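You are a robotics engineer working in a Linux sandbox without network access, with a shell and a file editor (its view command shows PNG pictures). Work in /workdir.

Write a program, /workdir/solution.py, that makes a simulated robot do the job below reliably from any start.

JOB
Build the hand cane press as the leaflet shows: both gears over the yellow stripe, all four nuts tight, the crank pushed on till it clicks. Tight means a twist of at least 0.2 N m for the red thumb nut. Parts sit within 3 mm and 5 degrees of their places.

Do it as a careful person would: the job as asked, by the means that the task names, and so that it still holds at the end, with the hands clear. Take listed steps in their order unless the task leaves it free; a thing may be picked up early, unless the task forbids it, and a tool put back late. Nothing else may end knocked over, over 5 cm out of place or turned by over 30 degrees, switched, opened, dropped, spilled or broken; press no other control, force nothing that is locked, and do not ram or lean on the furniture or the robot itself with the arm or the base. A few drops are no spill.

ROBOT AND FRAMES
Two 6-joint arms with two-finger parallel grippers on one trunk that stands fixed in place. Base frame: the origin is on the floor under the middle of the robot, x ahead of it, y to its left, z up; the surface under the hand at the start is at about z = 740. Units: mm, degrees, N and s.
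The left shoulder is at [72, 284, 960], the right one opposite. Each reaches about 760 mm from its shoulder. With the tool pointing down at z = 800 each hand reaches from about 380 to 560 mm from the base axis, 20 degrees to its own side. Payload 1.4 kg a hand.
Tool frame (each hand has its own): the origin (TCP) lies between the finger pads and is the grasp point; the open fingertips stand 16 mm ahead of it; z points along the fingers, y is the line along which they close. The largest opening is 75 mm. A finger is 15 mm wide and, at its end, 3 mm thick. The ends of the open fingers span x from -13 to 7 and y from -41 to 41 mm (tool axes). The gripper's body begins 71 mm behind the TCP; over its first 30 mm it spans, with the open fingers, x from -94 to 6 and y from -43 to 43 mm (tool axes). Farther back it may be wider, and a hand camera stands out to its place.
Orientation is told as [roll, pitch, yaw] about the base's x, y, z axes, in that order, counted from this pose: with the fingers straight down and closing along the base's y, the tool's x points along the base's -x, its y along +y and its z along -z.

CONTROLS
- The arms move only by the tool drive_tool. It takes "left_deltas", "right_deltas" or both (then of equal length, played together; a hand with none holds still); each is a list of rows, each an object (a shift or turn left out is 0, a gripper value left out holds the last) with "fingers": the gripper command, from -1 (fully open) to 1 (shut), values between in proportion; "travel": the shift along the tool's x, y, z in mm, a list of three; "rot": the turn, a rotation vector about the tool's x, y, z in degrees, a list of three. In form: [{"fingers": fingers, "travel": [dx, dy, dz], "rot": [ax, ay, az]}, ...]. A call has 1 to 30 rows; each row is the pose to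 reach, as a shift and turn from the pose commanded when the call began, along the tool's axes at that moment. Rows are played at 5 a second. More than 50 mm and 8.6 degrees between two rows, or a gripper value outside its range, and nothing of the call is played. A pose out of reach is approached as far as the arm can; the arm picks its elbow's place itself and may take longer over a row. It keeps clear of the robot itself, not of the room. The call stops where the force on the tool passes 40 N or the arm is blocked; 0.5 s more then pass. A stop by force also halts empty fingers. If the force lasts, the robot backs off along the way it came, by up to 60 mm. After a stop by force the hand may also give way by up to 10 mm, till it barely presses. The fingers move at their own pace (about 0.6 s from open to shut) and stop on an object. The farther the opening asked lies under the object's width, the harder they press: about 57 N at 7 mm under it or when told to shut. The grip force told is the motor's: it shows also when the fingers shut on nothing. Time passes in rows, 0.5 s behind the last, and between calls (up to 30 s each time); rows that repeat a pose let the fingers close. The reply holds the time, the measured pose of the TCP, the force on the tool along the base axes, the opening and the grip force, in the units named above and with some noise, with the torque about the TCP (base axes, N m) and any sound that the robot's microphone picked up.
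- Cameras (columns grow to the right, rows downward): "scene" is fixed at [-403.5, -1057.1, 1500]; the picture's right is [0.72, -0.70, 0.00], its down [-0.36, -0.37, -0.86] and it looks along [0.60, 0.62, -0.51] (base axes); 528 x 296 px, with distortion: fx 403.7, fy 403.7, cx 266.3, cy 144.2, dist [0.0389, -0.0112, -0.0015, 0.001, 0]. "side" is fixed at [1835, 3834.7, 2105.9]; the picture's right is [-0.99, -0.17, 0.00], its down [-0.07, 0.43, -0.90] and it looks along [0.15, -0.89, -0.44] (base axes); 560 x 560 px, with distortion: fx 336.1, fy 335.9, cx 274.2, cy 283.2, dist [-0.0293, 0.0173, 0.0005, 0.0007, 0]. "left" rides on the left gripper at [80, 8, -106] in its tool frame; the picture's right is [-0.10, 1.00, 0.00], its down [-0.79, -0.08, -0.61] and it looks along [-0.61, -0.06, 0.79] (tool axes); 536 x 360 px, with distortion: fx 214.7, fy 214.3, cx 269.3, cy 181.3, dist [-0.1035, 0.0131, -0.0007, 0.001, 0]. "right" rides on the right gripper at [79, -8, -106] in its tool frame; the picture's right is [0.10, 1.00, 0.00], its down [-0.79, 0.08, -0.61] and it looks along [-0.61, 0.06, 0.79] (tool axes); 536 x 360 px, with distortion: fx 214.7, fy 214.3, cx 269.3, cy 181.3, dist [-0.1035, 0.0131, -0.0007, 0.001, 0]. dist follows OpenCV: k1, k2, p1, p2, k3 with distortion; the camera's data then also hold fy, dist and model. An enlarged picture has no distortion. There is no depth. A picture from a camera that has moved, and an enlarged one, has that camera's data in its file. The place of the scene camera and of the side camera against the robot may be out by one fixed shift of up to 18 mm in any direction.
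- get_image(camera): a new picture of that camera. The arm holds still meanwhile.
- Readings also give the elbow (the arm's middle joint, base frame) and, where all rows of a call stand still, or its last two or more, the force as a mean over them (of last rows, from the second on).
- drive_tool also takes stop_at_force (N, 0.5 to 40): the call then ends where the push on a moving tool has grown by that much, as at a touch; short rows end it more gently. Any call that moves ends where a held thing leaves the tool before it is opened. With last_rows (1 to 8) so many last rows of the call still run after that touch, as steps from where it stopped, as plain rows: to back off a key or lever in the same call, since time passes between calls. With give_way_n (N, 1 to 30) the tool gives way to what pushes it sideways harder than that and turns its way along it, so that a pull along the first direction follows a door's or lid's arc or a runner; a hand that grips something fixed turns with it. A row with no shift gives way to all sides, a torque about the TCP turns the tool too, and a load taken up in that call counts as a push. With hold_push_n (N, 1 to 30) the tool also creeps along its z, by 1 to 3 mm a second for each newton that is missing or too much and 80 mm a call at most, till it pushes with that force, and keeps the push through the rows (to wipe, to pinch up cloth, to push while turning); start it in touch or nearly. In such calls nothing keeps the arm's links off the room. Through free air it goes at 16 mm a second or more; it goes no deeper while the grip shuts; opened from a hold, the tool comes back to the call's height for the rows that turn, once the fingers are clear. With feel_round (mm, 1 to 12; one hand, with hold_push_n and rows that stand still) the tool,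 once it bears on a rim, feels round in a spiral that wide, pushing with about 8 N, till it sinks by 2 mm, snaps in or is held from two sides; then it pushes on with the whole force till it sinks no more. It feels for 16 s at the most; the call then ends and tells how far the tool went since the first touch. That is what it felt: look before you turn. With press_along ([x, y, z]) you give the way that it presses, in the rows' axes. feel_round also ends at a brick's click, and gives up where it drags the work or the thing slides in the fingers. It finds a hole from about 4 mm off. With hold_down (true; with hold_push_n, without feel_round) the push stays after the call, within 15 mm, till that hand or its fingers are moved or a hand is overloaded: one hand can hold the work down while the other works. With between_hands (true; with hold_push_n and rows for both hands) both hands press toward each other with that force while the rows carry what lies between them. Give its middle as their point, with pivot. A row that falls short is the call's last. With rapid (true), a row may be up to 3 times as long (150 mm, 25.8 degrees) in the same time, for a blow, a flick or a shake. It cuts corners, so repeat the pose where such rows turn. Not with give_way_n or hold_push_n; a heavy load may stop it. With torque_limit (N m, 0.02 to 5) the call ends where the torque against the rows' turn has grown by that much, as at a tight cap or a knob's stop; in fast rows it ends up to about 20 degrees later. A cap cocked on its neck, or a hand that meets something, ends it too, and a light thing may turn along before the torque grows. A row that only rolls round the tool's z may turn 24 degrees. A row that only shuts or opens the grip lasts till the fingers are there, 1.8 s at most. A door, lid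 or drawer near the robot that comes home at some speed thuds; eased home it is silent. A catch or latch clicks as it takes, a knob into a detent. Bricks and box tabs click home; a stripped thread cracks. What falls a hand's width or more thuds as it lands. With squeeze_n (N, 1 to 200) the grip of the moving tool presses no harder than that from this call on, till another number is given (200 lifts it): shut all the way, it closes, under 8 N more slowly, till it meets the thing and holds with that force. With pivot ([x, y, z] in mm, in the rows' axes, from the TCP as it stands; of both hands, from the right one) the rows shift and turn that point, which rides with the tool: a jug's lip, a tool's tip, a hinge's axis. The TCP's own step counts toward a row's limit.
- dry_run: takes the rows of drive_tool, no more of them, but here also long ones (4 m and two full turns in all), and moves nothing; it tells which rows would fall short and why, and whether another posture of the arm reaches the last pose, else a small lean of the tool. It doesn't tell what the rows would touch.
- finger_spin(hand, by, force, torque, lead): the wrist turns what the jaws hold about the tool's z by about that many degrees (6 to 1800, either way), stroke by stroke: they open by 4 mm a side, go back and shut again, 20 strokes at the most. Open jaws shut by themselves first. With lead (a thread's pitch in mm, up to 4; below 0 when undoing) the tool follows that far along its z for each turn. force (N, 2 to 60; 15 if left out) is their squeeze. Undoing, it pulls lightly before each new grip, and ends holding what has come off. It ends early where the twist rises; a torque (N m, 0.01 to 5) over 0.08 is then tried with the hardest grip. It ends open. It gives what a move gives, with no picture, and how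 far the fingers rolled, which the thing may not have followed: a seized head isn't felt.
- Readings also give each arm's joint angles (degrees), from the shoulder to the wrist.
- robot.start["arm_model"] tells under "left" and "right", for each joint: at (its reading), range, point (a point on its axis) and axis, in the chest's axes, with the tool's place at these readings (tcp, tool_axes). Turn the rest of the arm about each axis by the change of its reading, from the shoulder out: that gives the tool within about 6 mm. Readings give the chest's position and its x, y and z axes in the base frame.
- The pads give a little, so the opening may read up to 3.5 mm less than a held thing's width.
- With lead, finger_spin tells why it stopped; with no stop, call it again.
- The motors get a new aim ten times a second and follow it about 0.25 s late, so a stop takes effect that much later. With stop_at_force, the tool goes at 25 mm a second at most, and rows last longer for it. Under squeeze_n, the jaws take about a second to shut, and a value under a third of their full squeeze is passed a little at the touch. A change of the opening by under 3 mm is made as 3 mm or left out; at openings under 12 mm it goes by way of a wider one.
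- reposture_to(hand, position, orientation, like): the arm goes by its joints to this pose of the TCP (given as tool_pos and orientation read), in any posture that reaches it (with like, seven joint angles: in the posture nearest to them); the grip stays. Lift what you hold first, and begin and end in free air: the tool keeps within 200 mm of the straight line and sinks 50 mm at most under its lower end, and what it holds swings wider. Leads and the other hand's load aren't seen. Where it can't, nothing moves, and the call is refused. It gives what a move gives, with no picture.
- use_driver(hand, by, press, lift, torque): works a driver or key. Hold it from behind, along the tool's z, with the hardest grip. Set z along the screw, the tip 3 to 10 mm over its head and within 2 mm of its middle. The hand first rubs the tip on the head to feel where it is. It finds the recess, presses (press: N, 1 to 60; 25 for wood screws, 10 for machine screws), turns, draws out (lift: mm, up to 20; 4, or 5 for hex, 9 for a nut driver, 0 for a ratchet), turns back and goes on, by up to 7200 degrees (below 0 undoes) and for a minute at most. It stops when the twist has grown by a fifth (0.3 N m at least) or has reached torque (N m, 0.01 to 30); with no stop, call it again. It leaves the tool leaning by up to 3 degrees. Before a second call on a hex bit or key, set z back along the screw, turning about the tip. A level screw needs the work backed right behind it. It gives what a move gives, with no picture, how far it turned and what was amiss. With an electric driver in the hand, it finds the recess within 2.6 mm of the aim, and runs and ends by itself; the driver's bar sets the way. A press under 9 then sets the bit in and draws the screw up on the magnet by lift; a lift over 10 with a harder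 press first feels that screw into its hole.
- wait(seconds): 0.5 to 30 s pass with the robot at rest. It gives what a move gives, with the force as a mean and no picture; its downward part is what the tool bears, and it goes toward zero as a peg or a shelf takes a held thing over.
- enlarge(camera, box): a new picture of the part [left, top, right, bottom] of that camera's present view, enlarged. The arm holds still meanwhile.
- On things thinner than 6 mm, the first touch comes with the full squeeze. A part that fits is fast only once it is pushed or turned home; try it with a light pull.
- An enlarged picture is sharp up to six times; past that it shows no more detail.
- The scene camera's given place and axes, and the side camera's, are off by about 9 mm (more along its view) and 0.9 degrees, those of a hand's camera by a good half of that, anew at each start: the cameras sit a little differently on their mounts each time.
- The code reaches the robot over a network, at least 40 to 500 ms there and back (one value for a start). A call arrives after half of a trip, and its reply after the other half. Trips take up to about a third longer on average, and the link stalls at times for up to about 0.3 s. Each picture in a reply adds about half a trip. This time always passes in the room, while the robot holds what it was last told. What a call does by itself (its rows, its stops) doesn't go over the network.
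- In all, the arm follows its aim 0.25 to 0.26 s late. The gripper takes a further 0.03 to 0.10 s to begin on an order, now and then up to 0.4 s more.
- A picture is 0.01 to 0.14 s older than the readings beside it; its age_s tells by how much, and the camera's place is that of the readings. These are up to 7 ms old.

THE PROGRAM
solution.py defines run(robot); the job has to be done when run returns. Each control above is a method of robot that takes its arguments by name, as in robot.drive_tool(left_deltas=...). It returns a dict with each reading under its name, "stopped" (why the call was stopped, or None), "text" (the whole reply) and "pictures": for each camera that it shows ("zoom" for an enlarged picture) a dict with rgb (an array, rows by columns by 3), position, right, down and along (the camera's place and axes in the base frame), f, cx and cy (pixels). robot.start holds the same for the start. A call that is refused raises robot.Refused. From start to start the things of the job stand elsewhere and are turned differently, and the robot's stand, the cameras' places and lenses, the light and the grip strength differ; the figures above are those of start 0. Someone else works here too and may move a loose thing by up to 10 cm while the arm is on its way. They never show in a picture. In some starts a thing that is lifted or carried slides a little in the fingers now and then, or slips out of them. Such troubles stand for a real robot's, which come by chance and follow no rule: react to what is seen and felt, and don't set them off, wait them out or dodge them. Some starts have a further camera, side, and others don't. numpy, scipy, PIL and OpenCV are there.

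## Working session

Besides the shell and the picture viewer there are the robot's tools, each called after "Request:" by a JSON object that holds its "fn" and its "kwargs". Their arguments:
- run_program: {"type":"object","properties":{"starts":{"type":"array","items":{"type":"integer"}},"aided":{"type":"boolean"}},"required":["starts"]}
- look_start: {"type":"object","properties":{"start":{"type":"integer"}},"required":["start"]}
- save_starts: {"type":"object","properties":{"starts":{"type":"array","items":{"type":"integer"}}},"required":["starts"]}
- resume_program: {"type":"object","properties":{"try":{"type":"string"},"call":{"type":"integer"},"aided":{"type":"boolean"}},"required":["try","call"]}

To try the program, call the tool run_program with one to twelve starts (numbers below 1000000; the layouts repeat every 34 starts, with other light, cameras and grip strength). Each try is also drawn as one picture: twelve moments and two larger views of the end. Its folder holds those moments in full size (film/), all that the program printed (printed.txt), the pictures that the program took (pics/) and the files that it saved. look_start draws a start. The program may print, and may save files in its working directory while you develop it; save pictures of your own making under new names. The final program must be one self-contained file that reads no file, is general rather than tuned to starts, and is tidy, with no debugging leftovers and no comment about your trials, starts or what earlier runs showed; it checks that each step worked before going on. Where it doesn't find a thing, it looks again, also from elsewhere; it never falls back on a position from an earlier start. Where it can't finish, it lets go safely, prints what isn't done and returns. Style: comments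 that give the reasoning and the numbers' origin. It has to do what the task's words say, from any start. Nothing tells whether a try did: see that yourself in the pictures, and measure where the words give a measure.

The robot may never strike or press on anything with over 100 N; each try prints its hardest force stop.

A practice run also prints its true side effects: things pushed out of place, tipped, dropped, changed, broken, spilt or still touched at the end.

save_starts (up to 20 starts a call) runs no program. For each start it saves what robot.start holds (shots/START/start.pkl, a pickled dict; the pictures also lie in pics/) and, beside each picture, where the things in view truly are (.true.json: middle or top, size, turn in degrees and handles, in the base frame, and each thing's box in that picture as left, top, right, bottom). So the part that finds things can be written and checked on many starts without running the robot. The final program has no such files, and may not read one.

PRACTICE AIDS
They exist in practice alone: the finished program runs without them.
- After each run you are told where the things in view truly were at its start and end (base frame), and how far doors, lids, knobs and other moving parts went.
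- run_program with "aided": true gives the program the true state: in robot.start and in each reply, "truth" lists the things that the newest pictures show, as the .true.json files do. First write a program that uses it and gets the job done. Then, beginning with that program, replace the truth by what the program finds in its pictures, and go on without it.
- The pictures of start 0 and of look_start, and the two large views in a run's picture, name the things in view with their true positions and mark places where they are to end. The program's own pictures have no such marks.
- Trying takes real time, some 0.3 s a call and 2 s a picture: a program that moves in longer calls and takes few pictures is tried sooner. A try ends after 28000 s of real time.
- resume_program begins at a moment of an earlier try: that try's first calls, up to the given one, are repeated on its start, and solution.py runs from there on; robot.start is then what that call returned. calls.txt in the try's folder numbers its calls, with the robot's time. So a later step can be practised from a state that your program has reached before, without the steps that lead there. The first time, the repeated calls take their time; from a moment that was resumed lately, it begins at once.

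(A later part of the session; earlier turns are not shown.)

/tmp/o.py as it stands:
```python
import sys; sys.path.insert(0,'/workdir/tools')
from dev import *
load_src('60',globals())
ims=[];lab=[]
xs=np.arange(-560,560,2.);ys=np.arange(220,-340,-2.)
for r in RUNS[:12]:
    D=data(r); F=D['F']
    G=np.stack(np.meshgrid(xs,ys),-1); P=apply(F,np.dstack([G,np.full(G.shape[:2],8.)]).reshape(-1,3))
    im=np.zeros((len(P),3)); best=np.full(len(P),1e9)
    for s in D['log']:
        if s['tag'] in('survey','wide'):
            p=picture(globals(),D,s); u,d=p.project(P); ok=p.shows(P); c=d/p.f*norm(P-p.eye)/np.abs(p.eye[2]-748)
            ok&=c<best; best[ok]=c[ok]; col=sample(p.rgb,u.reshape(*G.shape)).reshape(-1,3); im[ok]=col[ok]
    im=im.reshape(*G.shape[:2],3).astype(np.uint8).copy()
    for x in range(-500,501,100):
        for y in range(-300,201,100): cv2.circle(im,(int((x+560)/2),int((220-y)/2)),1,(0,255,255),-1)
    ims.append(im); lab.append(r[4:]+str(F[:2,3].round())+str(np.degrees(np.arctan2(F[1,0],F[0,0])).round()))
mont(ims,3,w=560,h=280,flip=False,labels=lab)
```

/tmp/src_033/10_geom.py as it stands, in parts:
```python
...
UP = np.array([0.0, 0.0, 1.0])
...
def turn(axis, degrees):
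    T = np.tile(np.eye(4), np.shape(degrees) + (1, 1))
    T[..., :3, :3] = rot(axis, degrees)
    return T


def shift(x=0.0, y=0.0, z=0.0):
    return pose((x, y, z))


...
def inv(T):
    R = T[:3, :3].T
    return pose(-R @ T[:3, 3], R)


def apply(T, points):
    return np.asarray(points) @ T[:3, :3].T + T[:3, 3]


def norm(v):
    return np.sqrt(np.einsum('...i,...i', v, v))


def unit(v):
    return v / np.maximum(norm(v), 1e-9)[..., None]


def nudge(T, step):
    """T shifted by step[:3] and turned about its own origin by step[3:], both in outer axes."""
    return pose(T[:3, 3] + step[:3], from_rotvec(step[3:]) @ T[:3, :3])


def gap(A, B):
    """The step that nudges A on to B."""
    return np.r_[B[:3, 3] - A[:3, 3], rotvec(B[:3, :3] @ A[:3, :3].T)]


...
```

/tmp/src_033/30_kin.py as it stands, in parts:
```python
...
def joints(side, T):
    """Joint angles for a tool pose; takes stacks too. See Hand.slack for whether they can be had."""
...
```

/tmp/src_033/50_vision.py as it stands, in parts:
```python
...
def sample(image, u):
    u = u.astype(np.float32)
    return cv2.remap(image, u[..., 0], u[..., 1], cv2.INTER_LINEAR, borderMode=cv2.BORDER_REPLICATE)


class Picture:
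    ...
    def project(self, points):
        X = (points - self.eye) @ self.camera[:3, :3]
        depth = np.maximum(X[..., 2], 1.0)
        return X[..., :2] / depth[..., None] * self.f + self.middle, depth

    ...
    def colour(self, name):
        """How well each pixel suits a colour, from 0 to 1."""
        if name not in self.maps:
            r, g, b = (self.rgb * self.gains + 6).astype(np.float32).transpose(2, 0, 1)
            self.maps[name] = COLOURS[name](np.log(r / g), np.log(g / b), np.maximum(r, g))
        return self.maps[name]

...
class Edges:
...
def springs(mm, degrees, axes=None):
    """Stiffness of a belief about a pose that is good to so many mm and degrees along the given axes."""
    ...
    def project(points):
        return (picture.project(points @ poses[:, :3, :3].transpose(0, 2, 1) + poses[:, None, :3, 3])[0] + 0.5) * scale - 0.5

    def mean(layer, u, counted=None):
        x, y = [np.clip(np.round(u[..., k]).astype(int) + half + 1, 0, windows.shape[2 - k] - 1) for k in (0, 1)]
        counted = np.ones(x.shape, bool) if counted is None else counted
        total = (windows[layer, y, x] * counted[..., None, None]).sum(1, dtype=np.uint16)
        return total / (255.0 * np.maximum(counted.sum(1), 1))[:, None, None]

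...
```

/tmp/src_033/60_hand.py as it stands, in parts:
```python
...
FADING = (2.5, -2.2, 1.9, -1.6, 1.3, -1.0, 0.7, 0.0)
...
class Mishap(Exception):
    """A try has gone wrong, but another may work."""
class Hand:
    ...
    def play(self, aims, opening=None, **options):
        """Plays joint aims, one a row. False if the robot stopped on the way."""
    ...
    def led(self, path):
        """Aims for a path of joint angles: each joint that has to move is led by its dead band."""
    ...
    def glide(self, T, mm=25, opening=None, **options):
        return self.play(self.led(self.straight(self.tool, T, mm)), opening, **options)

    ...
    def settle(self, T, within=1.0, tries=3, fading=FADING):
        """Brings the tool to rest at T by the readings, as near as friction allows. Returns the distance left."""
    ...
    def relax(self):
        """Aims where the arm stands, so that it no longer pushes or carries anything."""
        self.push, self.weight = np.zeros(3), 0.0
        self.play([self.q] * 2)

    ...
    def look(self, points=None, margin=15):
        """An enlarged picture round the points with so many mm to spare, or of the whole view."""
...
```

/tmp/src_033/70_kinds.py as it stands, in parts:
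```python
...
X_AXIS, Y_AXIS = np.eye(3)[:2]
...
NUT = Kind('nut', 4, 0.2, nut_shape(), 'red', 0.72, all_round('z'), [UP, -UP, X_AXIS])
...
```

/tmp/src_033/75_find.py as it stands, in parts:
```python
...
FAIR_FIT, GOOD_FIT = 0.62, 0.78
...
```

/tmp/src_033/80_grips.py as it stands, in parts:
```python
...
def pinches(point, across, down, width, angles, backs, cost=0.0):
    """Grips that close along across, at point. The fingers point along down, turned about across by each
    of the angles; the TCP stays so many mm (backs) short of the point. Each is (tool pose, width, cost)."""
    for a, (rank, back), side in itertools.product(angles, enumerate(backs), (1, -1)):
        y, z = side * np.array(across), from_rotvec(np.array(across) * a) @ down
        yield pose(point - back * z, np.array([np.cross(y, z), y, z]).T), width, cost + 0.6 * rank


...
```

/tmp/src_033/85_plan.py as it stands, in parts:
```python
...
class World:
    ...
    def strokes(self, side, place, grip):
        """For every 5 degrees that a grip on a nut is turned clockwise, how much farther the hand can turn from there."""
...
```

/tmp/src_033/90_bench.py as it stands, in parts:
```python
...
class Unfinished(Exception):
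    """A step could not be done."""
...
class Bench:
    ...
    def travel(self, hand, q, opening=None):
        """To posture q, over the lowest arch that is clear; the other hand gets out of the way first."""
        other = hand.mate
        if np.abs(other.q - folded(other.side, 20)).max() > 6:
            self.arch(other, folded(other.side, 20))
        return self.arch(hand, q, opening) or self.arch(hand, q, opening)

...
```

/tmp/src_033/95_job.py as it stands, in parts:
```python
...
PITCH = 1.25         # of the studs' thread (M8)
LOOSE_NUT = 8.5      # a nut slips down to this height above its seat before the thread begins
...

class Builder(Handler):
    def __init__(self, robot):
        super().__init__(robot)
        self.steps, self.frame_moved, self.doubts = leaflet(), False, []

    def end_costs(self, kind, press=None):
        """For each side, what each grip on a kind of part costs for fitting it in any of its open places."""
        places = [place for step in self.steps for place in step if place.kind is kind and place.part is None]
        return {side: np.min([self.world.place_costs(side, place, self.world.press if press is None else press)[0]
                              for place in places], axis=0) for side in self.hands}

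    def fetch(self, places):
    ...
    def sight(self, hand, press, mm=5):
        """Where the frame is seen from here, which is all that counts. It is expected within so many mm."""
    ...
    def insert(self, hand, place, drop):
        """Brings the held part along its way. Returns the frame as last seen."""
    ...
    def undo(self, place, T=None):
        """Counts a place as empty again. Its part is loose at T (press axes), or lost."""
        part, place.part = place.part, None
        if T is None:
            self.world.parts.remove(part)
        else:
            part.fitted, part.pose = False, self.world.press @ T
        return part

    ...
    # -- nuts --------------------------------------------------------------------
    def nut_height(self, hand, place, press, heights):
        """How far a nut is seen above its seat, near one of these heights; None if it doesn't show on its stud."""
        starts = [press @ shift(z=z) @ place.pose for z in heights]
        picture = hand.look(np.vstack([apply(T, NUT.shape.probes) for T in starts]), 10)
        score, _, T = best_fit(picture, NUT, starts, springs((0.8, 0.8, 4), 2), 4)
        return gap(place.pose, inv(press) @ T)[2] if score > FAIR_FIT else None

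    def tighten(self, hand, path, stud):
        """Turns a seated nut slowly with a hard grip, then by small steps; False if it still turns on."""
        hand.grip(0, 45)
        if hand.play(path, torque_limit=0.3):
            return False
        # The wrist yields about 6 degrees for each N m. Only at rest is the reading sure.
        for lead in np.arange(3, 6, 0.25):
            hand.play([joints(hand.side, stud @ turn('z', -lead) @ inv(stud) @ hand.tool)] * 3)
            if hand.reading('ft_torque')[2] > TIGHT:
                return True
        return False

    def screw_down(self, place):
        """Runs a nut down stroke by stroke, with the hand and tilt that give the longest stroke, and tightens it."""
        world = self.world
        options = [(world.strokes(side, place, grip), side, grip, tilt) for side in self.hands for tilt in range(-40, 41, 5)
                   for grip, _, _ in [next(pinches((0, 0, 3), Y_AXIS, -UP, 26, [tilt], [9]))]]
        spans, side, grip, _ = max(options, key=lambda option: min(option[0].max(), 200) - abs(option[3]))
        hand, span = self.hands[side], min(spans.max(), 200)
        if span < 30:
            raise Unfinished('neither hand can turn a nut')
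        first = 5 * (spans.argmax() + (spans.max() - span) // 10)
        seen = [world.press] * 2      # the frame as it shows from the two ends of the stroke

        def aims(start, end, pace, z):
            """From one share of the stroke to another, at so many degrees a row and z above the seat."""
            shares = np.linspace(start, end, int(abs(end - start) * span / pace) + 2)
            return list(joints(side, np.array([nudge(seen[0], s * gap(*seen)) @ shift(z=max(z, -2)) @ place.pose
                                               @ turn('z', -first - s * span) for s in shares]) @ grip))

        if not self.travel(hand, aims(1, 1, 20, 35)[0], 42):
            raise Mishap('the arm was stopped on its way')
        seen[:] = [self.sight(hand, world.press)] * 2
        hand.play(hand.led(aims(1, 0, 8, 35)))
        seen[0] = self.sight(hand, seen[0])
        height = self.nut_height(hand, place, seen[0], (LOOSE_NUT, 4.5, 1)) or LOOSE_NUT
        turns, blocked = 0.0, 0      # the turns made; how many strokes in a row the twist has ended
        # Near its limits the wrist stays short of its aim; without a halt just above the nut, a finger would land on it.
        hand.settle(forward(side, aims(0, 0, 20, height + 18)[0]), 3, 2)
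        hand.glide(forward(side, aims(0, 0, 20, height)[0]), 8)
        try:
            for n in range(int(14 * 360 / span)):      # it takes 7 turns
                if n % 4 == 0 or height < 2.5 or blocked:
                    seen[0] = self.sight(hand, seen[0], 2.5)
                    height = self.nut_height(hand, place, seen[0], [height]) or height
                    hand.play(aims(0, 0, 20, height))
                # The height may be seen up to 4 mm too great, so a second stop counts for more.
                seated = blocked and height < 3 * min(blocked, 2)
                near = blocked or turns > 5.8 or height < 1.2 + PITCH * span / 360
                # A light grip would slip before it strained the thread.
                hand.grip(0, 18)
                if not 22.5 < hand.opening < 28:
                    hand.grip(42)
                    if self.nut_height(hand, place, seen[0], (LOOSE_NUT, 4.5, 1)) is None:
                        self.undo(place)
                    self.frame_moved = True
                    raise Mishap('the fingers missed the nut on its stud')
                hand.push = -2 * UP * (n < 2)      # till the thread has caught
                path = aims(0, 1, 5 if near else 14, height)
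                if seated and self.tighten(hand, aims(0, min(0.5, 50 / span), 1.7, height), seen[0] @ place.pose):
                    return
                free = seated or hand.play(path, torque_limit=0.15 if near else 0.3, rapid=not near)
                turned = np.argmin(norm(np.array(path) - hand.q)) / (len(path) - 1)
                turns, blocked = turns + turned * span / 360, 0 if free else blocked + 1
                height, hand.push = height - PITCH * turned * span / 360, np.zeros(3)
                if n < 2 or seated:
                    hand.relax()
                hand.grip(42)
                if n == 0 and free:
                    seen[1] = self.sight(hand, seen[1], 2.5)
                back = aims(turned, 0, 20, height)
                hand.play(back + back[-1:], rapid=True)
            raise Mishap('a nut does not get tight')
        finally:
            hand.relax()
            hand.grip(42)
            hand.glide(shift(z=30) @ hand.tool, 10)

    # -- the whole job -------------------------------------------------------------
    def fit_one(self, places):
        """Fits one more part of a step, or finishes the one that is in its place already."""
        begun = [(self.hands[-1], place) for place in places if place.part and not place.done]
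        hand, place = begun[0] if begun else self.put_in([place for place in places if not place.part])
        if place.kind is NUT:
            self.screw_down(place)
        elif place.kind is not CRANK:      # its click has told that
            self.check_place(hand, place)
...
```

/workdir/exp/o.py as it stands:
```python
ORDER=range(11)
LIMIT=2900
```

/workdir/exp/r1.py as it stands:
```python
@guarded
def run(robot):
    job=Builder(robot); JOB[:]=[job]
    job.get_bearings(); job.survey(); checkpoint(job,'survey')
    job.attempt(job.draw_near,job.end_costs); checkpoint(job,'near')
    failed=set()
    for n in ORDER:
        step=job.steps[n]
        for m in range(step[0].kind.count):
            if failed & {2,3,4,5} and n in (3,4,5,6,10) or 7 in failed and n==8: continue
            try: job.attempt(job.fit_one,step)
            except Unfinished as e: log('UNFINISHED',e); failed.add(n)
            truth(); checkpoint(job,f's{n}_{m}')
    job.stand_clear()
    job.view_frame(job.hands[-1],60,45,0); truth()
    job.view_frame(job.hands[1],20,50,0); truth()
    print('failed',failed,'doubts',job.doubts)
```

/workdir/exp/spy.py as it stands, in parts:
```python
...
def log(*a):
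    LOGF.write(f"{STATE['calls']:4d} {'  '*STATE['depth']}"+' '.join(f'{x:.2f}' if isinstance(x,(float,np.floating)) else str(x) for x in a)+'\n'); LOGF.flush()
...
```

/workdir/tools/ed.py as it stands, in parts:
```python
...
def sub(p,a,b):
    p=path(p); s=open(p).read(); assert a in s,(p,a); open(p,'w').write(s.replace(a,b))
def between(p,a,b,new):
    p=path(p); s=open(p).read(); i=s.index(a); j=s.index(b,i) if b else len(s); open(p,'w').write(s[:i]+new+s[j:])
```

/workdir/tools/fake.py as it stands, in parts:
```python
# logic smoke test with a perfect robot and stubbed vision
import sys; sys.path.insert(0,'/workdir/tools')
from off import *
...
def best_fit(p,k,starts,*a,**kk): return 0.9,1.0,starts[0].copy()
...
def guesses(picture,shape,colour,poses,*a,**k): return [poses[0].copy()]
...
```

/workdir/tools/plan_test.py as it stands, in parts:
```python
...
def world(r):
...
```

```bash
cd /workdir && grep -n "class Place" -A16 src/80_grips.py && sed -n 27,35p src/85_plan.py && sed -n 188,236p src/50_vision.py && cat exp/spy.py | head -120
```

```text
107:class Place:
108-    """Where a part belongs, in press axes. way: the offsets from there along which it comes in, the farthest
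109-    first; the hand looks and corrects at those listed in stations. drop: how far it may slide down by itself.
110-    lean: by how many degrees it is tipped about x at each offset, and spin: by how many for good."""
111-
112-    def __init__(self, kind, where, way, stations, drop=0.0, lean=(), spin=0):
113-        self.kind, self.pose, self.stations, self.drop = kind, pose(where, rot('x', spin)), stations, drop
114-        self.way = [pose(np.add(where, offset), rot('x', spin + a))
115-                    for offset, a in itertools.zip_longest(way, lean, fillvalue=0)]
116-        self.part, self.done = None, False
117-
118-
119-def from_above(kind, where, mouths, drop=0.0):
120-    """mouths: the heights of its underside at which to look; it starts clear of the studs."""
121-    foot = where[2] + kind.lowest(np.eye(3))
122-    return Place(kind, where, [(0, 0, z - foot) for z in (STUD_TOP + 22, *mouths)], range(1, len(mouths) + 1), drop)
123-
class World:
    """What is known to lie where."""

    def __init__(self, hands):
        self.hands, self.press, self.ground, self.parts, self.fixtures = hands, None, None, [], []
        self.missed = []      # (side, tool pose) of the grips that came to nothing

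    def solids(self, *without, press=None):
        press = self.press if press is None else press
        T = nudge(T, edges.solve(np.geomspace(reach / 2, max(reach / 5, 0.9), 4), stiffness, gap(T, belief)))
    return T, edges.met.mean(), edges


def guesses(picture, shape, colour, poses, window, count, grain=0.1):
    """Slides each pose over the picture by up to window radii; returns the best few that differ.

    The score adds edges met and the part's colour inside its outline, less that colour just outside.
    """
    middles = poses[:, :3, :3] @ shape.middle + poses[:, :3, 3]
    radius = shape.radius * picture.f / max(np.median(picture.project(middles)[1]), 60)
    scale = min(1.0, 1.25 ** -round(np.log(grain * radius) / np.log(1.25)))      # in steps, so that the maps are shared
    half = int(np.ceil(window * radius * scale))
    tint = picture.shrunk(picture.colour(colour), scale)
    maps = np.concatenate([picture.ridges(scale), tint[None]])
    maps = np.pad((maps * 255).astype(np.uint8), ((0, 0), (2 * half + 1,) * 2, (2 * half + 1,) * 2), constant_values=40)
    windows = np.lib.stride_tricks.sliding_window_view(maps, (2 * half + 1,) * 2, axis=(1, 2))

    def project(points):
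        return (picture.project(points @ poses[:, :3, :3].transpose(0, 2, 1) + poses[:, None, :3, 3])[0] + 0.5) * scale - 0.5

    def mean(layer, u, counted=None):
        x, y = [np.clip(np.round(u[..., k]).astype(int) + half + 1, 0, windows.shape[2 - k] - 1) for k in (0, 1)]
        counted = np.ones(x.shape, bool) if counted is None else counted
        total = (windows[layer, y, x] * counted[..., None, None]).sum(1, dtype=np.uint16)
        return total / (255.0 * np.maximum(counted.sum(1), 1))[:, None, None]

    views = [shape.view(d) for d in np.einsum('nji,nj->ni', poses[:, :3, :3], picture.eye - middles)]
    edge, rim, skin = [np.array(a) for a in zip(*views)]
    u = project(shape.points[edge])
    t = project(shape.points[edge] + shape.tangents[edge]) - u
    score = mean(np.round(np.arctan2(-t[..., 0], t[..., 1]) * 8 / np.pi).astype(int) % 8, u)
    u = project(shape.points[rim])
    out = unit(project(shape.points[rim] + shape.n1[rim] + shape.n2[rim]) - u)
    inner = mean(8, project(shape.skin[skin]), shape.coloured(skin, poses[:, 2, :3]))
    score += 0.4 * (inner + (inner if shape.shiny else mean(8, u - out)) - mean(8, u + 1.5 * out))
    score = score.reshape(len(poses), -1)
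    found = []
    for i in np.argsort(-score.max(1))[:20 * count]:
        slid = np.array(np.divmod(score[i].argmax(), 2 * half + 1))[::-1] - half
        T = poses[i].copy()
        T[:3, 3] += picture.camera[:3, :2] @ slid * picture.project(middles[i])[1] / (scale * picture.f)
        if all(norm(apply(T, shape.probes) - apply(other, shape.probes)).max() > 0.3 * shape.radius for other in found):
            found.append(T)
        if len(found) == count:
            break
    return found


# ---- development wrapper: logs, overlays, checkpoints ----
import pickle,time,os,functools,traceback,builtins
np.set_printoptions(precision=1,suppress=True,linewidth=200)
LOGF=open('log.txt','w'); os.makedirs('ov',exist_ok=True); os.makedirs('ck',exist_ok=True)
STATE=dict(calls=0,depth=0,pic=None,t=0.)
def log(*a):
    LOGF.write(f"{STATE['calls']:4d} {'  '*STATE['depth']}"+' '.join(f'{x:.2f}' if isinstance(x,(float,np.floating)) else str(x) for x in a)+'\n'); LOGF.flush()
SHAPES={k.name:k.shape for k in [*SOUGHT,LONG]}; SHAPES.update(frame=FRAME,cradles=CRADLES,f0=FINGER_SHAPES[0],f1=FINGER_SHAPES[1],body=BODY_SHAPE)
NAMED={**{'S'+n:s for n,s in SHAPES.items()},**{'K'+k.name:k for k in [*SOUGHT,LONG]}}
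class Spy:
    def __init__(s,r): s.r=r; s.start=r.start
    def __getattr__(s,n):
        f=getattr(s.r,n)
        if n=='Refused': return f
        def g(**k):
            r=f(**k); STATE['calls']+=1; STATE['t']=r.get('time',STATE['t']); STATE['reply']=r
            if r.get('truth'): STATE['truth']=r['truth']
            if STATE['t']>globals().get('LIMIT',1e9): raise KeyboardInterrupt('time')
            t=r['text']; extra=[l for l in t.split('\n') if l.strip() and not l.startswith(('left_','right_','time','chest')) and 'joints allow' not in l and not l.startswith(('stops so far','hardest press','head pan'))]
            if n!='enlarge' and (r['stopped'] or extra): log('!!',n,r['stopped'],' | '.join(extra)[:400])
            return r
        return g
def flush_pic():
    p=STATE['pic']
    if p is None: return
    im=(255*np.clip(p.rgb/255,0,1)**0.8).astype(np.uint8); im=cv2.resize(im,None,fx=2,fy=2,interpolation=cv2.INTER_CUBIC)
    for (S,_),(T,scr) in p.fits.items():
        k,_=S.seen_edges(apply(inv(T),p.eye)); X=apply(T,S.points[k]); X=X[p.shows(X,scr)]
        for a,b in (p.project(X)[0]*2+.5).round().astype(int): cv2.circle(im,(int(a),int(b)),1,(255,0,255) if S is FRAME else (0,255,255),-1)
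    cv2.imwrite(f'ov/{p.n:04d}.jpg',im[::-1,::-1,::-1],[1,88]); STATE['pic']=None
_look,_fit,_like=Hand.look,fit,likeness
def look_(s,*a,**k):
    flush_pic(); p=_look(s,*a,**k); p.n=STATE['calls']; p.fits={}; STATE['pic']=p
    d=dict(STATE['reply']['pictures']['zoom']); d['rgb']=cv2.imencode('.png',d['rgb'])[1]
    pickle.dump(dict(pic=d,camera=p.camera,tool=s.tool,opening=s.opening,gains=s.gains.copy(),side=s.side,held=s.held if s.part else None,kind=s.part.kind.name if s.part else None,
        press=JOB[0].world.press if JOB and JOB[0].world else None,where=STATE.get('where')),open(f'ov/{p.n:04d}.pkl','wb'))
    return p
Hand.look=look_
def fit(picture,shape,T,stiffness,reaches,colour=None,screens=(),belief=None,most=400):
    r=_fit(picture,shape,T,stiffness,reaches,colour,screens,belief,most)
    if not STATE.get('quiet') and hasattr(picture,'fits'):
        picture.fits[(shape,tuple(np.round(T[:3,3]/40)))]=(r[0],screens)
        log('fit',[n for n,s in SHAPES.items() if s is shape],r[1],r[2].count,gap(T,r[0]))
    return r
def likeness(picture,kind,T,screens=()):
    r=_like(picture,kind,T,screens)
    if not STATE.get('quiet'): log('likeness',kind.name,*r)
    return r
_best=best_fit
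def best_fit(picture,kind,starts,stiffness,mm,screens=()):
    q=STATE.get('quiet'); STATE['quiet']=True
    try: r=_best(picture,kind,starts,stiffness,mm,screens)
    finally: STATE['quiet']=q
    if not q and hasattr(picture,'fits'):
        key=(kind.shape,tuple(np.round(r[2][:3,3]/40)))
        picture.scores=getattr(picture,'scores',{})
        if r[0]>picture.scores.get(key,-1): picture.scores[key]=r[0]; picture.fits[key]=(r[2],screens)
        log('best',kind.name,r[0],r[1],gap(starts[0],r[2]))
    return r
def _mishap(s,*a):
    Exception.__init__(s,*a); log('MISHAP',*a)
Mishap.__init__=_mishap
def quiet(name):
    f=globals()[name]
    def g(*a,**k):
        q=STATE.get('quiet'); STATE['quiet']=True
        try: r=f(*a,**k)
        finally: STATE['quiet']=q
        if not q and name=='recognise':
            log('recognise',a[1].name,r[0])
            if r[1] is not None: a[0].fits[(a[1].shape,'r')]=(r[1],())
        if name=='find_parts':
            for p in r:
                log('found',p.kind.name,p.middle,'up',p.pose[2,:3])
                for pic in a[0]: pic.fits[(p.kind.shape,id(p))]=(p.pose,())
            for pic in a[0]: STATE['pic']=pic; flush_pic()
        return r
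    globals()[name]=g
for n in ('recognise','find_parts','seek_frame'): quiet(n)
def brief(x):
    if isinstance(x,Hand): return x.name
    if isinstance(x,Part): return f'{x.kind.name}@{x.middle}'
    if isinstance(x,Place): return f'{x.kind.name}>{x.pose[:3,3]}'
    if isinstance(x,np.ndarray): return f'T{x[:3,3]}' if x.shape==(4,4) else str(x) if x.size<8 else '.'
    if isinstance(x,(tuple,list)) and len(x)<5: return '('+','.join(brief(y) for y in x)+')'
    if isinstance(x,(float,np.floating)): return f'{x:.2f}'
    return str(x) if isinstance(x,(int,bool,str,np.integer,np.bool_,type(None))) else '.'
def trace(cls,name):
    f=getattr(cls,name)
    def g(s,*a,**k):
        log(name,*[brief(x) for x in a]); STATE['depth']+=1; w=STATE.get('where'); STATE['where']=name
        try: r=f(s,*a,**k)
        finally: STATE['depth']-=1; STATE['where']=w
        log(name,'->',brief(r)); return r
    setattr(cls,name,g)
def aimed(name):
    f=getattr(Hand,name)
    def g(s,T,*a,**k):
        r=f(s,T,*a,**k); log(s.name,name,T[:3,3],'miss',gap(T,s.tool),'F',s.reading('contact_force'),'open',s.opening); return r
    setattr(Hand,name,g)
for n in ('glide','settle'): aimed(n)
aimed('rattle')
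_grip=Hand.grip
def grip_(s,o,*a,**k):
    T=s.tool; _grip(s,o,*a,**k); log(s.name,'grip',o,'->',s.opening,s.reading('finger_force'),'moved',gap(T,s.tool))
Hand.grip=grip_
_both=drive_both
def drive_both(hands,aims,*a,**k):
    r=_both(hands,aims,*a,**k); log('both',*[f"{h.tool[:3,3]} lag{gap(forward(h.side,q[-1]),h.tool)} F{h.reading('contact_force')}" for h,q in zip(hands,aims)]); return r
_arch=Bench.arch
def arch_(s,h,q,*a):
    r=_arch(s,h,q,*a); log(h.name,'arch',q,'miss',gap(forward(h.side,q),h.tool),'dq',(h.q-q).round(2).tolist()); return r
Bench.arch=arch_
for c in (Bench,Handler,Builder):
    for n,f in list(vars(c).items()):
        if callable(f) and not isinstance(f,staticmethod) and n not in('__init__','arch','travel','viewpoint','sight_frame','balance','relocate','attempt','end_costs','fit_frame','build','left_to_do','check_way'): trace(c,n)
def held_log(name):
    f=getattr(Builder,name)
    def g(s,hand,*a,**k):
        r=None
```

```bash
cd /workdir && cat > /tmp/e1.py <<'EOF'
import sys; sys.path.insert(0,'/workdir/tools')
from ed import *
sub('95_job.py','''

class Builder(Handler):
''','''

class Stroke:
    """How a nut is turned: by the hand, and with the tilt, that give the longest stroke."""

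    def __init__(self, world, place):
        options = [(world.strokes(side, place, grip), side, grip, tilt) for side in world.hands for tilt in range(-40, 41, 5)
                   for grip, _, _ in [next(pinches((0, 0, 3), Y_AXIS, -UP, 26, [tilt], [9]))]]
        spans, side, self.grip, _ = max(options, key=lambda option: min(option[0].max(), 200) - abs(option[3]))
        self.hand, self.place, self.span = world.hands[side], place, min(spans.max(), 200)
        if self.span < 30:
            raise Unfinished('neither hand can turn a nut')
        self.first = 5 * (spans.argmax() + (spans.max() - self.span) // 10)
        self.height = LOOSE_NUT      # of the nut above its seat
        self.nut = world.press @ shift(z=LOOSE_NUT) @ place.pose      # as it shows from the start of the stroke
        self.skew = np.zeros(6)      # how the arm's errors seem to shift it on the way to the stroke's end

    def nut_at(self, share):
        return nudge(self.nut, share * self.skew)

    def tool(self, share, above=0):
        return shift(z=above) @ self.nut_at(share) @ turn('z', -self.first - share * self.span) @ self.grip

    def aims(self, start, end, pace, above=0):
        """From one share of the stroke to another, at so many degrees a row."""
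        shares = np.linspace(start, end, int(abs(end - start) * self.span / pace) + 2)
        return list(joints(self.hand.side, np.array([self.tool(share, above) for share in shares])))

    def count(self, share):
        """Notes that the nut has been turned by this share of a stroke."""
        turns = share * self.span / 360
        self.place.turns += turns
        self.height, self.nut = self.height - PITCH * turns, shift(z=-PITCH * turns) @ self.nut


class Builder(Handler):
''')
between('95_job.py','    def nut_height(','    def tighten(','''    def see_nut(self, stroke, end):
        """Looks from the start (0) or the end (1) of the stroke where the nut is, and how far above its seat."""
        hand, place, expected = stroke.hand, stroke.place, stroke.nut_at(end)
        seat = self.sight(hand, expected @ inv(place.pose) @ shift(z=-stroke.height), 2.5) @ place.pose
        picture = hand.look(apply(expected, NUT.shape.probes), 16)
        nut = seat @ shift(z=stroke.height)
        starts = [nut, expected] + guesses(picture, NUT.shape, NUT.colour, expected[None], 1.0, 1, 0.06)
        score, _, T = best_fit(picture, NUT, starts, springs(6, 2), 4)
        if score > FAIR_FIT:
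            # Along the line of sight the frame's place and the nut's agree least, so that way counts little.
            ray, up = unit(T[:3, 3] - picture.eye), seat[:3, 2]
            weights = up - 0.96 * (up @ ray) * ray
            nut[:3, 3], stroke.height = T[:3, 3], weights @ (T - seat)[:3, 3] / (weights @ up)
        elif max(sample(picture.colour(NUT.colour), picture.project(apply(T, NUT.shape.skin))[0][None]).mean()
                 for T in starts) < 0.25:      # a nut that merely leans on the stud's tip fits badly, but its red shows
            self.undo(place)
            raise Mishap('a nut has come off its stud')
        if end:
            stroke.skew = gap(stroke.nut, nut)
        else:
            stroke.nut = nut

    @staticmethod
    def come_down(stroke):
        """Near its limits the wrist stays short of its aim; without a halt just above the nut, a finger would land on it."""
        stroke.hand.settle(stroke.tool(0, 18), 3, 2)
        stroke.hand.glide(stroke.tool(0), 8)

    def grip_nut(self, stroke):
        """Takes the nut at the start of a stroke, with a grip so light that it would slip before it strained the thread."""
        hand = stroke.hand
        for _ in range(4):
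            hand.settle(stroke.tool(0), 3, 2, FADING[2:])
            hand.grip(0, 18)
            if 22.5 < hand.opening < 28:
                return
            hand.grip(42)
            hand.glide(shift(z=25) @ hand.tool, 10)
            self.see_nut(stroke, 0)
            self.come_down(stroke)
        self.frame_moved = True
        raise Mishap('the fingers missed the nut on its stud')

''')
between('95_job.py','    def screw_down(','    # -- the whole job','''    def screw_down(self, place):
        """Runs a nut down stroke by stroke and tightens it."""
        stroke = Stroke(self.world, place)
        hand, span, blocked = stroke.hand, stroke.span, 0      # blocked: how many strokes in a row the twist has ended
        if not self.travel(hand, stroke.aims(0, 0, 20, 27)[0], 42):
            raise Mishap('the arm was stopped on its way')
        for end in (0, 1):
            self.see_nut(stroke, end)
            hand.play(hand.led(stroke.aims(end, 1 - end, 8, 27)))
        try:
            self.come_down(stroke)
            for n in range(int(14 * 360 / span)):      # it takes 7 turns
                if n % 4 == 0 or stroke.height < 2.5 or blocked:
                    self.see_nut(stroke, 0)
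                self.grip_nut(stroke)
                # The height may be seen 4 mm too great or more, so repeated stops and the turns made count too.
                seated = blocked and stroke.height < 3 * min(blocked, 2) or blocked > 2 and place.turns > 5
                near = blocked or place.turns > 5.8 or stroke.height < 1.2 + PITCH * span / 360
                if seated and self.tighten(hand, stroke.aims(0, min(0.5, 50 / span), 1.7), stroke.nut):
                    return
                hand.push = -4 * UP * (n < 2)      # till the thread has caught, the hand could lift the nut off
                path = stroke.aims(0, 1, 5 if near else 14)
                free = seated or hand.play(path, torque_limit=0.15 if near else 0.3, rapid=not near)
                turned = np.argmin(norm(np.array(path) - hand.q)) / (len(path) - 1)
                stroke.count(turned)
                blocked, hand.push = 0 if free else blocked + 1, np.zeros(3)
                if n < 2 or seated:
                    hand.relax()
                hand.grip(42)
                if n == 0 and free and not seated:
                    self.see_nut(stroke, 1)
                back = hand.led(stroke.aims(turned, 0, 20))
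                hand.play(back + back[-1:], rapid=True)
            raise Mishap('a nut does not get tight')
        finally:
            hand.relax()
            hand.grip(42)
            hand.glide(shift(z=30) @ hand.tool, 10)

''')
sub('95_job.py',"        part, place.part = place.part, None\n","        part, place.part, place.turns = place.part, None, 0.0\n")
sub('80_grips.py',"        self.part, self.done = None, False\n","        self.part, self.done = None, False\n        self.turns = 0.0      # how far a nut has been screwed on here\n")
EOF
python3 /tmp/e1.py && sed -n 120,200p exp/spy.py && cat tools/fake.py | head -80
```

```text
        r=None
        try: r=f(s,hand,*a,**k); return r
        finally:
            if hand.part:
                press=r if isinstance(r,np.ndarray) else a[1] if name=='push_on' else None
                if press is not None:
                    T=inv(press)@hand.tool@hand.held; log('HELD',name,T[:3,3],rotvec(T[:3,:3]),'F',hand.reading('contact_force'))
    setattr(Builder,name,g)
for n in ('insert','push_on','line_up'): held_log(n)
def truth():
    T=STATE.get('truth') or []; f=[t for t in T if 'frame' in t['name']]
    if not f: return log('TRUTH none')
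    F=pose((*f[0]['centre'][:2],740),rot('z',f[0]['yaw'])); W=JOB[0].world.press
    if F[:3,0]@W[:3,0]<0: F=F@turn('z',180)
    out=[]
    for t in T:
        c=apply(inv(F),t['centre'])
        if abs(c[0])<150 and abs(c[1])<90 and t is not f[0]: out.append(f"{t['name'].split()[0][:5]}{c.round().astype(int).tolist()}y{(t['yaw']-f[0]['yaw']+90)%180-90:.0f}t{t['tilt']}".replace(' ',''))
    log('TRUTH',f[0]['centre'][:2],f[0]['yaw'],' '.join(out))
JOB=[]; TRACE=[]
_take=Hand.take
def take_(s,reply,command):
    _take(s,reply,command); TRACE.append(dict(j=s.reading('joint angles'),pos=s.reading('tool_pos'),call=STATE['calls'],side=s.side,q=s.read_q,aim=joints(s.side,s.command),F=s.reading('contact_force'),M=s.reading('ft_torque'),part=s.part.kind.name if s.part else None,where=STATE.get('where'),tag=STATE.get('tag'),true=s.q,bias=s.bias.copy(),held=s.held))
Hand.take=take_
class P(pickle.Pickler):
    def persistent_id(s,o):
        if isinstance(o,Spy): return 'robot'
        if isinstance(o,(Shape,Kind)):
            for n,v in NAMED.items():
                if v is o: return n
        if isinstance(o,type) and o.__name__ in('Hand','Part','World','Ground','Place','Builder'): return 'C'+o.__name__
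def checkpoint(job,tag,**extra):
    flush_pic(); P(open(f'ck/{tag}.pkl','wb')).dump((STATE['calls'],job,extra)); log('CHECKPOINT',tag,'call',STATE['calls'],'t',STATE['t'],'cpu',time.process_time(),'rss',__import__('resource').getrusage(0).ru_maxrss//1000,time.strftime('%H:%M:%S'))
def restore(robot,path):
    class U(pickle.Unpickler):
        def persistent_load(s,n): return robot if n=='robot' else globals()[n[1:]] if n[0]=='C' else NAMED[n]
    STATE['calls'],job,extra=U(open(path,'rb')).load()
    fresh=leaflet()
    for a,b in zip(fresh,job.steps):
        for x,y in zip(a,b): x.part=y.part; x.done=getattr(y,'done',y.part is not None)
    for h in job.hands.values():
        for k,v in dict(bias=np.zeros(6),weight=0.,push=np.zeros(3),retreat=[],clicked=False).items(): h.__dict__.setdefault(k,v)
        h.__dict__.pop('droop',None)
    for p in job.world.parts: p.__dict__.setdefault('rise',0.)
    job.hands[1].mate,job.hands[-1].mate=job.hands[-1],job.hands[1]; job.world.hands=job.hands; job.world.__dict__.setdefault('missed',[]); job.__dict__.setdefault('doubts',[]); job.steps=fresh; job.__dict__.setdefault('frame_moved',False); JOB[:]=[job]
    return job
_play=Hand.play
def play_(s,aims,*a,**k):
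    r=_play(s,aims,*a,**k)
    if STATE.get('where') in('screw_down','tighten'): log('play',len(aims),k,r,'M',s.reading('ft_torque').round(2).tolist(),'F',s.reading('contact_force'),'lag',gap(s.tool,forward(s.side,aims[-1])))
    return r
Hand.play=play_
def guarded(f):
    def run(robot):
        try: f(Spy(robot))
        except (Exception,KeyboardInterrupt): log(traceback.format_exc()); builtins.print(traceback.format_exc()[-600:])
        flush_pic(); pickle.dump(TRACE,open('trace.pkl','wb'))
    return run
# logic smoke test with a perfect robot and stubbed vision
import sys; sys.path.insert(0,'/workdir/tools')
from off import *
offline(globals())
def look2(s,*a,**k):
    p=_look(s,*a,**k); p.fits={}; p.n=0; return p
Hand.look=look2
import types
def fit(picture,shape,T,*a,**k): return T,0.8,types.SimpleNamespace(count=400)
right_way_round=lambda p,T,s: T
_c=Builder.caught
Builder.caught=lambda s,h,w: _c(s,h,w) or np.random.rand()<.7
def likeness(*a,**k): return 0.8,1.0
outline_likeness=likeness
def best_fit(p,k,starts,*a,**kk): return 0.9,1.0,starts[0].copy()
Hand.touches=lambda *a: True
def guesses(picture,shape,colour,poses,*a,**k): return [poses[0].copy()]
class Fake:
    start=None; Refused=KeyError; turned=0
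    def __init__(s): s.T={}; s.open={'left':75.,'right':75.}; s.t=0; s.rows=0
    def reply(s,stopped=None,text=''):
        r=dict(stopped=stopped,text=text,time=s.t)
        for n,T in s.T.items():
            r.update({n+'_tool_pos':T[:3,3],n+'_orientation':Rotation.from_matrix(T[:3,:3]@TOOL_DOWN).as_euler('xyz',degrees=True),n+'_opening':s.open[n],n+'_contact_force':np.zeros(3),n+'_ft_torque':np.array([0,0,.5*(np.random.rand()<.3)]),n+'_finger_force':0.,n+'_joint angles':np.zeros(7)})
        return r
    def drive_tool(s,**k):
        stopped=None
        for h in JOB[0].hands.values():
            rows=k.get(h.name+'_deltas')
            if not rows: continue
            assert len(rows)<=30; last=np.eye(4); m=3 if k.get('rapid') else 1
            for r in rows:
                D=pose(r.get('travel',(0,0,0)),from_rotvec(r.get('rot',(0,0,0)))); g=gap(last,D); assert norm(g[:3])<50*m and norm(g[3:])<8.6*m,g; last=D
                if 'fingers' in r: s.open[h.name]=(1-r['fingers'])*37.5 or WIDTH[0]
            s.T[h.name]=h.command@last; s.t+=len(rows)*.2+.5
            if k.get('torque_limit'):
                s.turned+=1
                if s.turned%16 in(14,15,0): stopped='torque'
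        return s.reply(stopped,'heard: click' if np.random.rand()<0.3 and STATE.get('where')=='push_on' else '')
    def enlarge(s,camera,box):
        h=[h for h in JOB[0].hands.values() if h.name==camera][0]; C=s.T[camera]@h.told_mount; r=s.reply()
        r['pictures']={'zoom':dict(rgb=np.zeros((36,54,3),np.uint8),position=C[:3,3],right=C[:3,0],down=C[:3,1],along=C[:3,2],f=10,cx=27,cy=18)}; return r
    def wait(s,seconds): return s.reply()
    def reposture_to(s,**k): return s.reply()
WIDTH=[25.]
_sq=World.pick_costs
def pc(s,side,part,*a,**k):
    c=_sq(s,side,part,*a,**k); return c
_g=Hand.grip
def g(s,o,*a,**k):
    f=sys._getframe(1).f_locals
    if o==0 and 'kind' in f and 'i' in f: WIDTH[0]=float(f['kind'].widths[f['i']])
    elif o==0: WIDTH[0]=25.
    _g(s,o,*a,**k)
Hand.grip=g
F=Fake(); robot=Spy(F)
job=restore(robot,sys.argv[1] if len(sys.argv)>1 else '/workdir/runs/015_start2/ck/near.pkl')
for h in job.hands.values(): F.T[h.name]=h.read_pose()
for p in job.world.parts:
    if p.kind is BRIDGE and len(sys.argv)<2: p.pose=pose((666,p.pose[1,3],755),rot('z',90))
_s=Builder.sight; N=[0]
def sight(s,hand,press,*a):
    N[0]+=1
    if N[0] in (3,17,40): raise Mishap('test')
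    return _s(s,hand,press,*a)
Builder.sight=sight
for n,step in enumerate(job.steps):
    for m in range(step[0].kind.count):
        job.attempt(job.fit_one,step); print(n,m,STATE['calls'],round(F.t),round(time.process_time()),end=' | ',flush=True)
job.stand_clear(); print(job.left_to_do())
import resource; print("RSS",resource.getrusage(resource.RUSAGE_SELF).ru_maxrss/1e3)
```

```bash
cd /workdir && cat > /tmp/e2.py <<'EOF'
import sys; sys.path.insert(0,'/workdir/tools')
from ed import *
sub('95_job.py',"if n == 0 and free and not seated:","if n == 0 and free:")
sub('exp/spy.py',"def truth():",'''_see=Builder.see_nut
def see_(s,stroke,end):
    _see(s,stroke,end); log('NUT',end,'h',stroke.height,'turns',stroke.place.turns,'skew',stroke.skew,'miss',gap(stroke.tool(end),stroke.hand.tool),'span',stroke.span)
Builder.see_nut=see_
def truth():''')
sub('exp/spy.py',"x.part=y.part; x.done","x.part=y.part; x.turns=getattr(y,'turns',0.); x.done")
EOF
python3 /tmp/e2.py && cat tools/build.sh && cat tools/off.py | head -30 && (time python3 tools/fake.py) 2>&1 | tail -8
```

```text
#!/bin/bash
# usage: build.sh UPTO extra.py
cd /workdir; : > solution.py
for f in src/*.py; do n=$(basename $f); [[ ${n:0:2} > $1 ]] || cat $f >> solution.py; done
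shift; for f in "$@"; do cat $f >> solution.py; done
python3 -m py_compile solution.py
# offline: load sources + spy's restore
import sys; sys.path.insert(0,'/workdir/tools')
from dev import *
def offline(g):
    load_src('99',g); os.makedirs('/tmp/off',exist_ok=True); os.chdir('/tmp/off'); exec(open('/workdir/exp/spy.py').read(),g)
0 0 195 95 4 | 1 0 242 143 5 | 2 0 296 210 7 | 2 1 347 270 9 | 3 0 402 329 11 | 4 0 439 370 12 | 4 1 477 413 13 | 5 0 544 486 16 | 6 0 571 517 17 | 6 1 600 550 17 | 7 0 634 587 17 | 7 1 665 622 17 | 8 0 802 818 19 | 8 1 951 1016 20 | 8 2 1072 1201 21 | 8 3 1220 1423 24 | 9 0 1245 1453 24 | 10 0 1282 1497 27 | []
RSS 382.204

real	0m26.978s
user	0m26.051s
sys	0m0.820s
```

```bash
cd /workdir && printf 'ORDER=[7,8]\nLIMIT=1800\n' > exp/o.py && tools/build.sh 99 exp/spy.py exp/o.py exp/r1.py && rm -rf /tmp/src_034 && cp -r src /tmp/src_034
```

```text
(no output)
```

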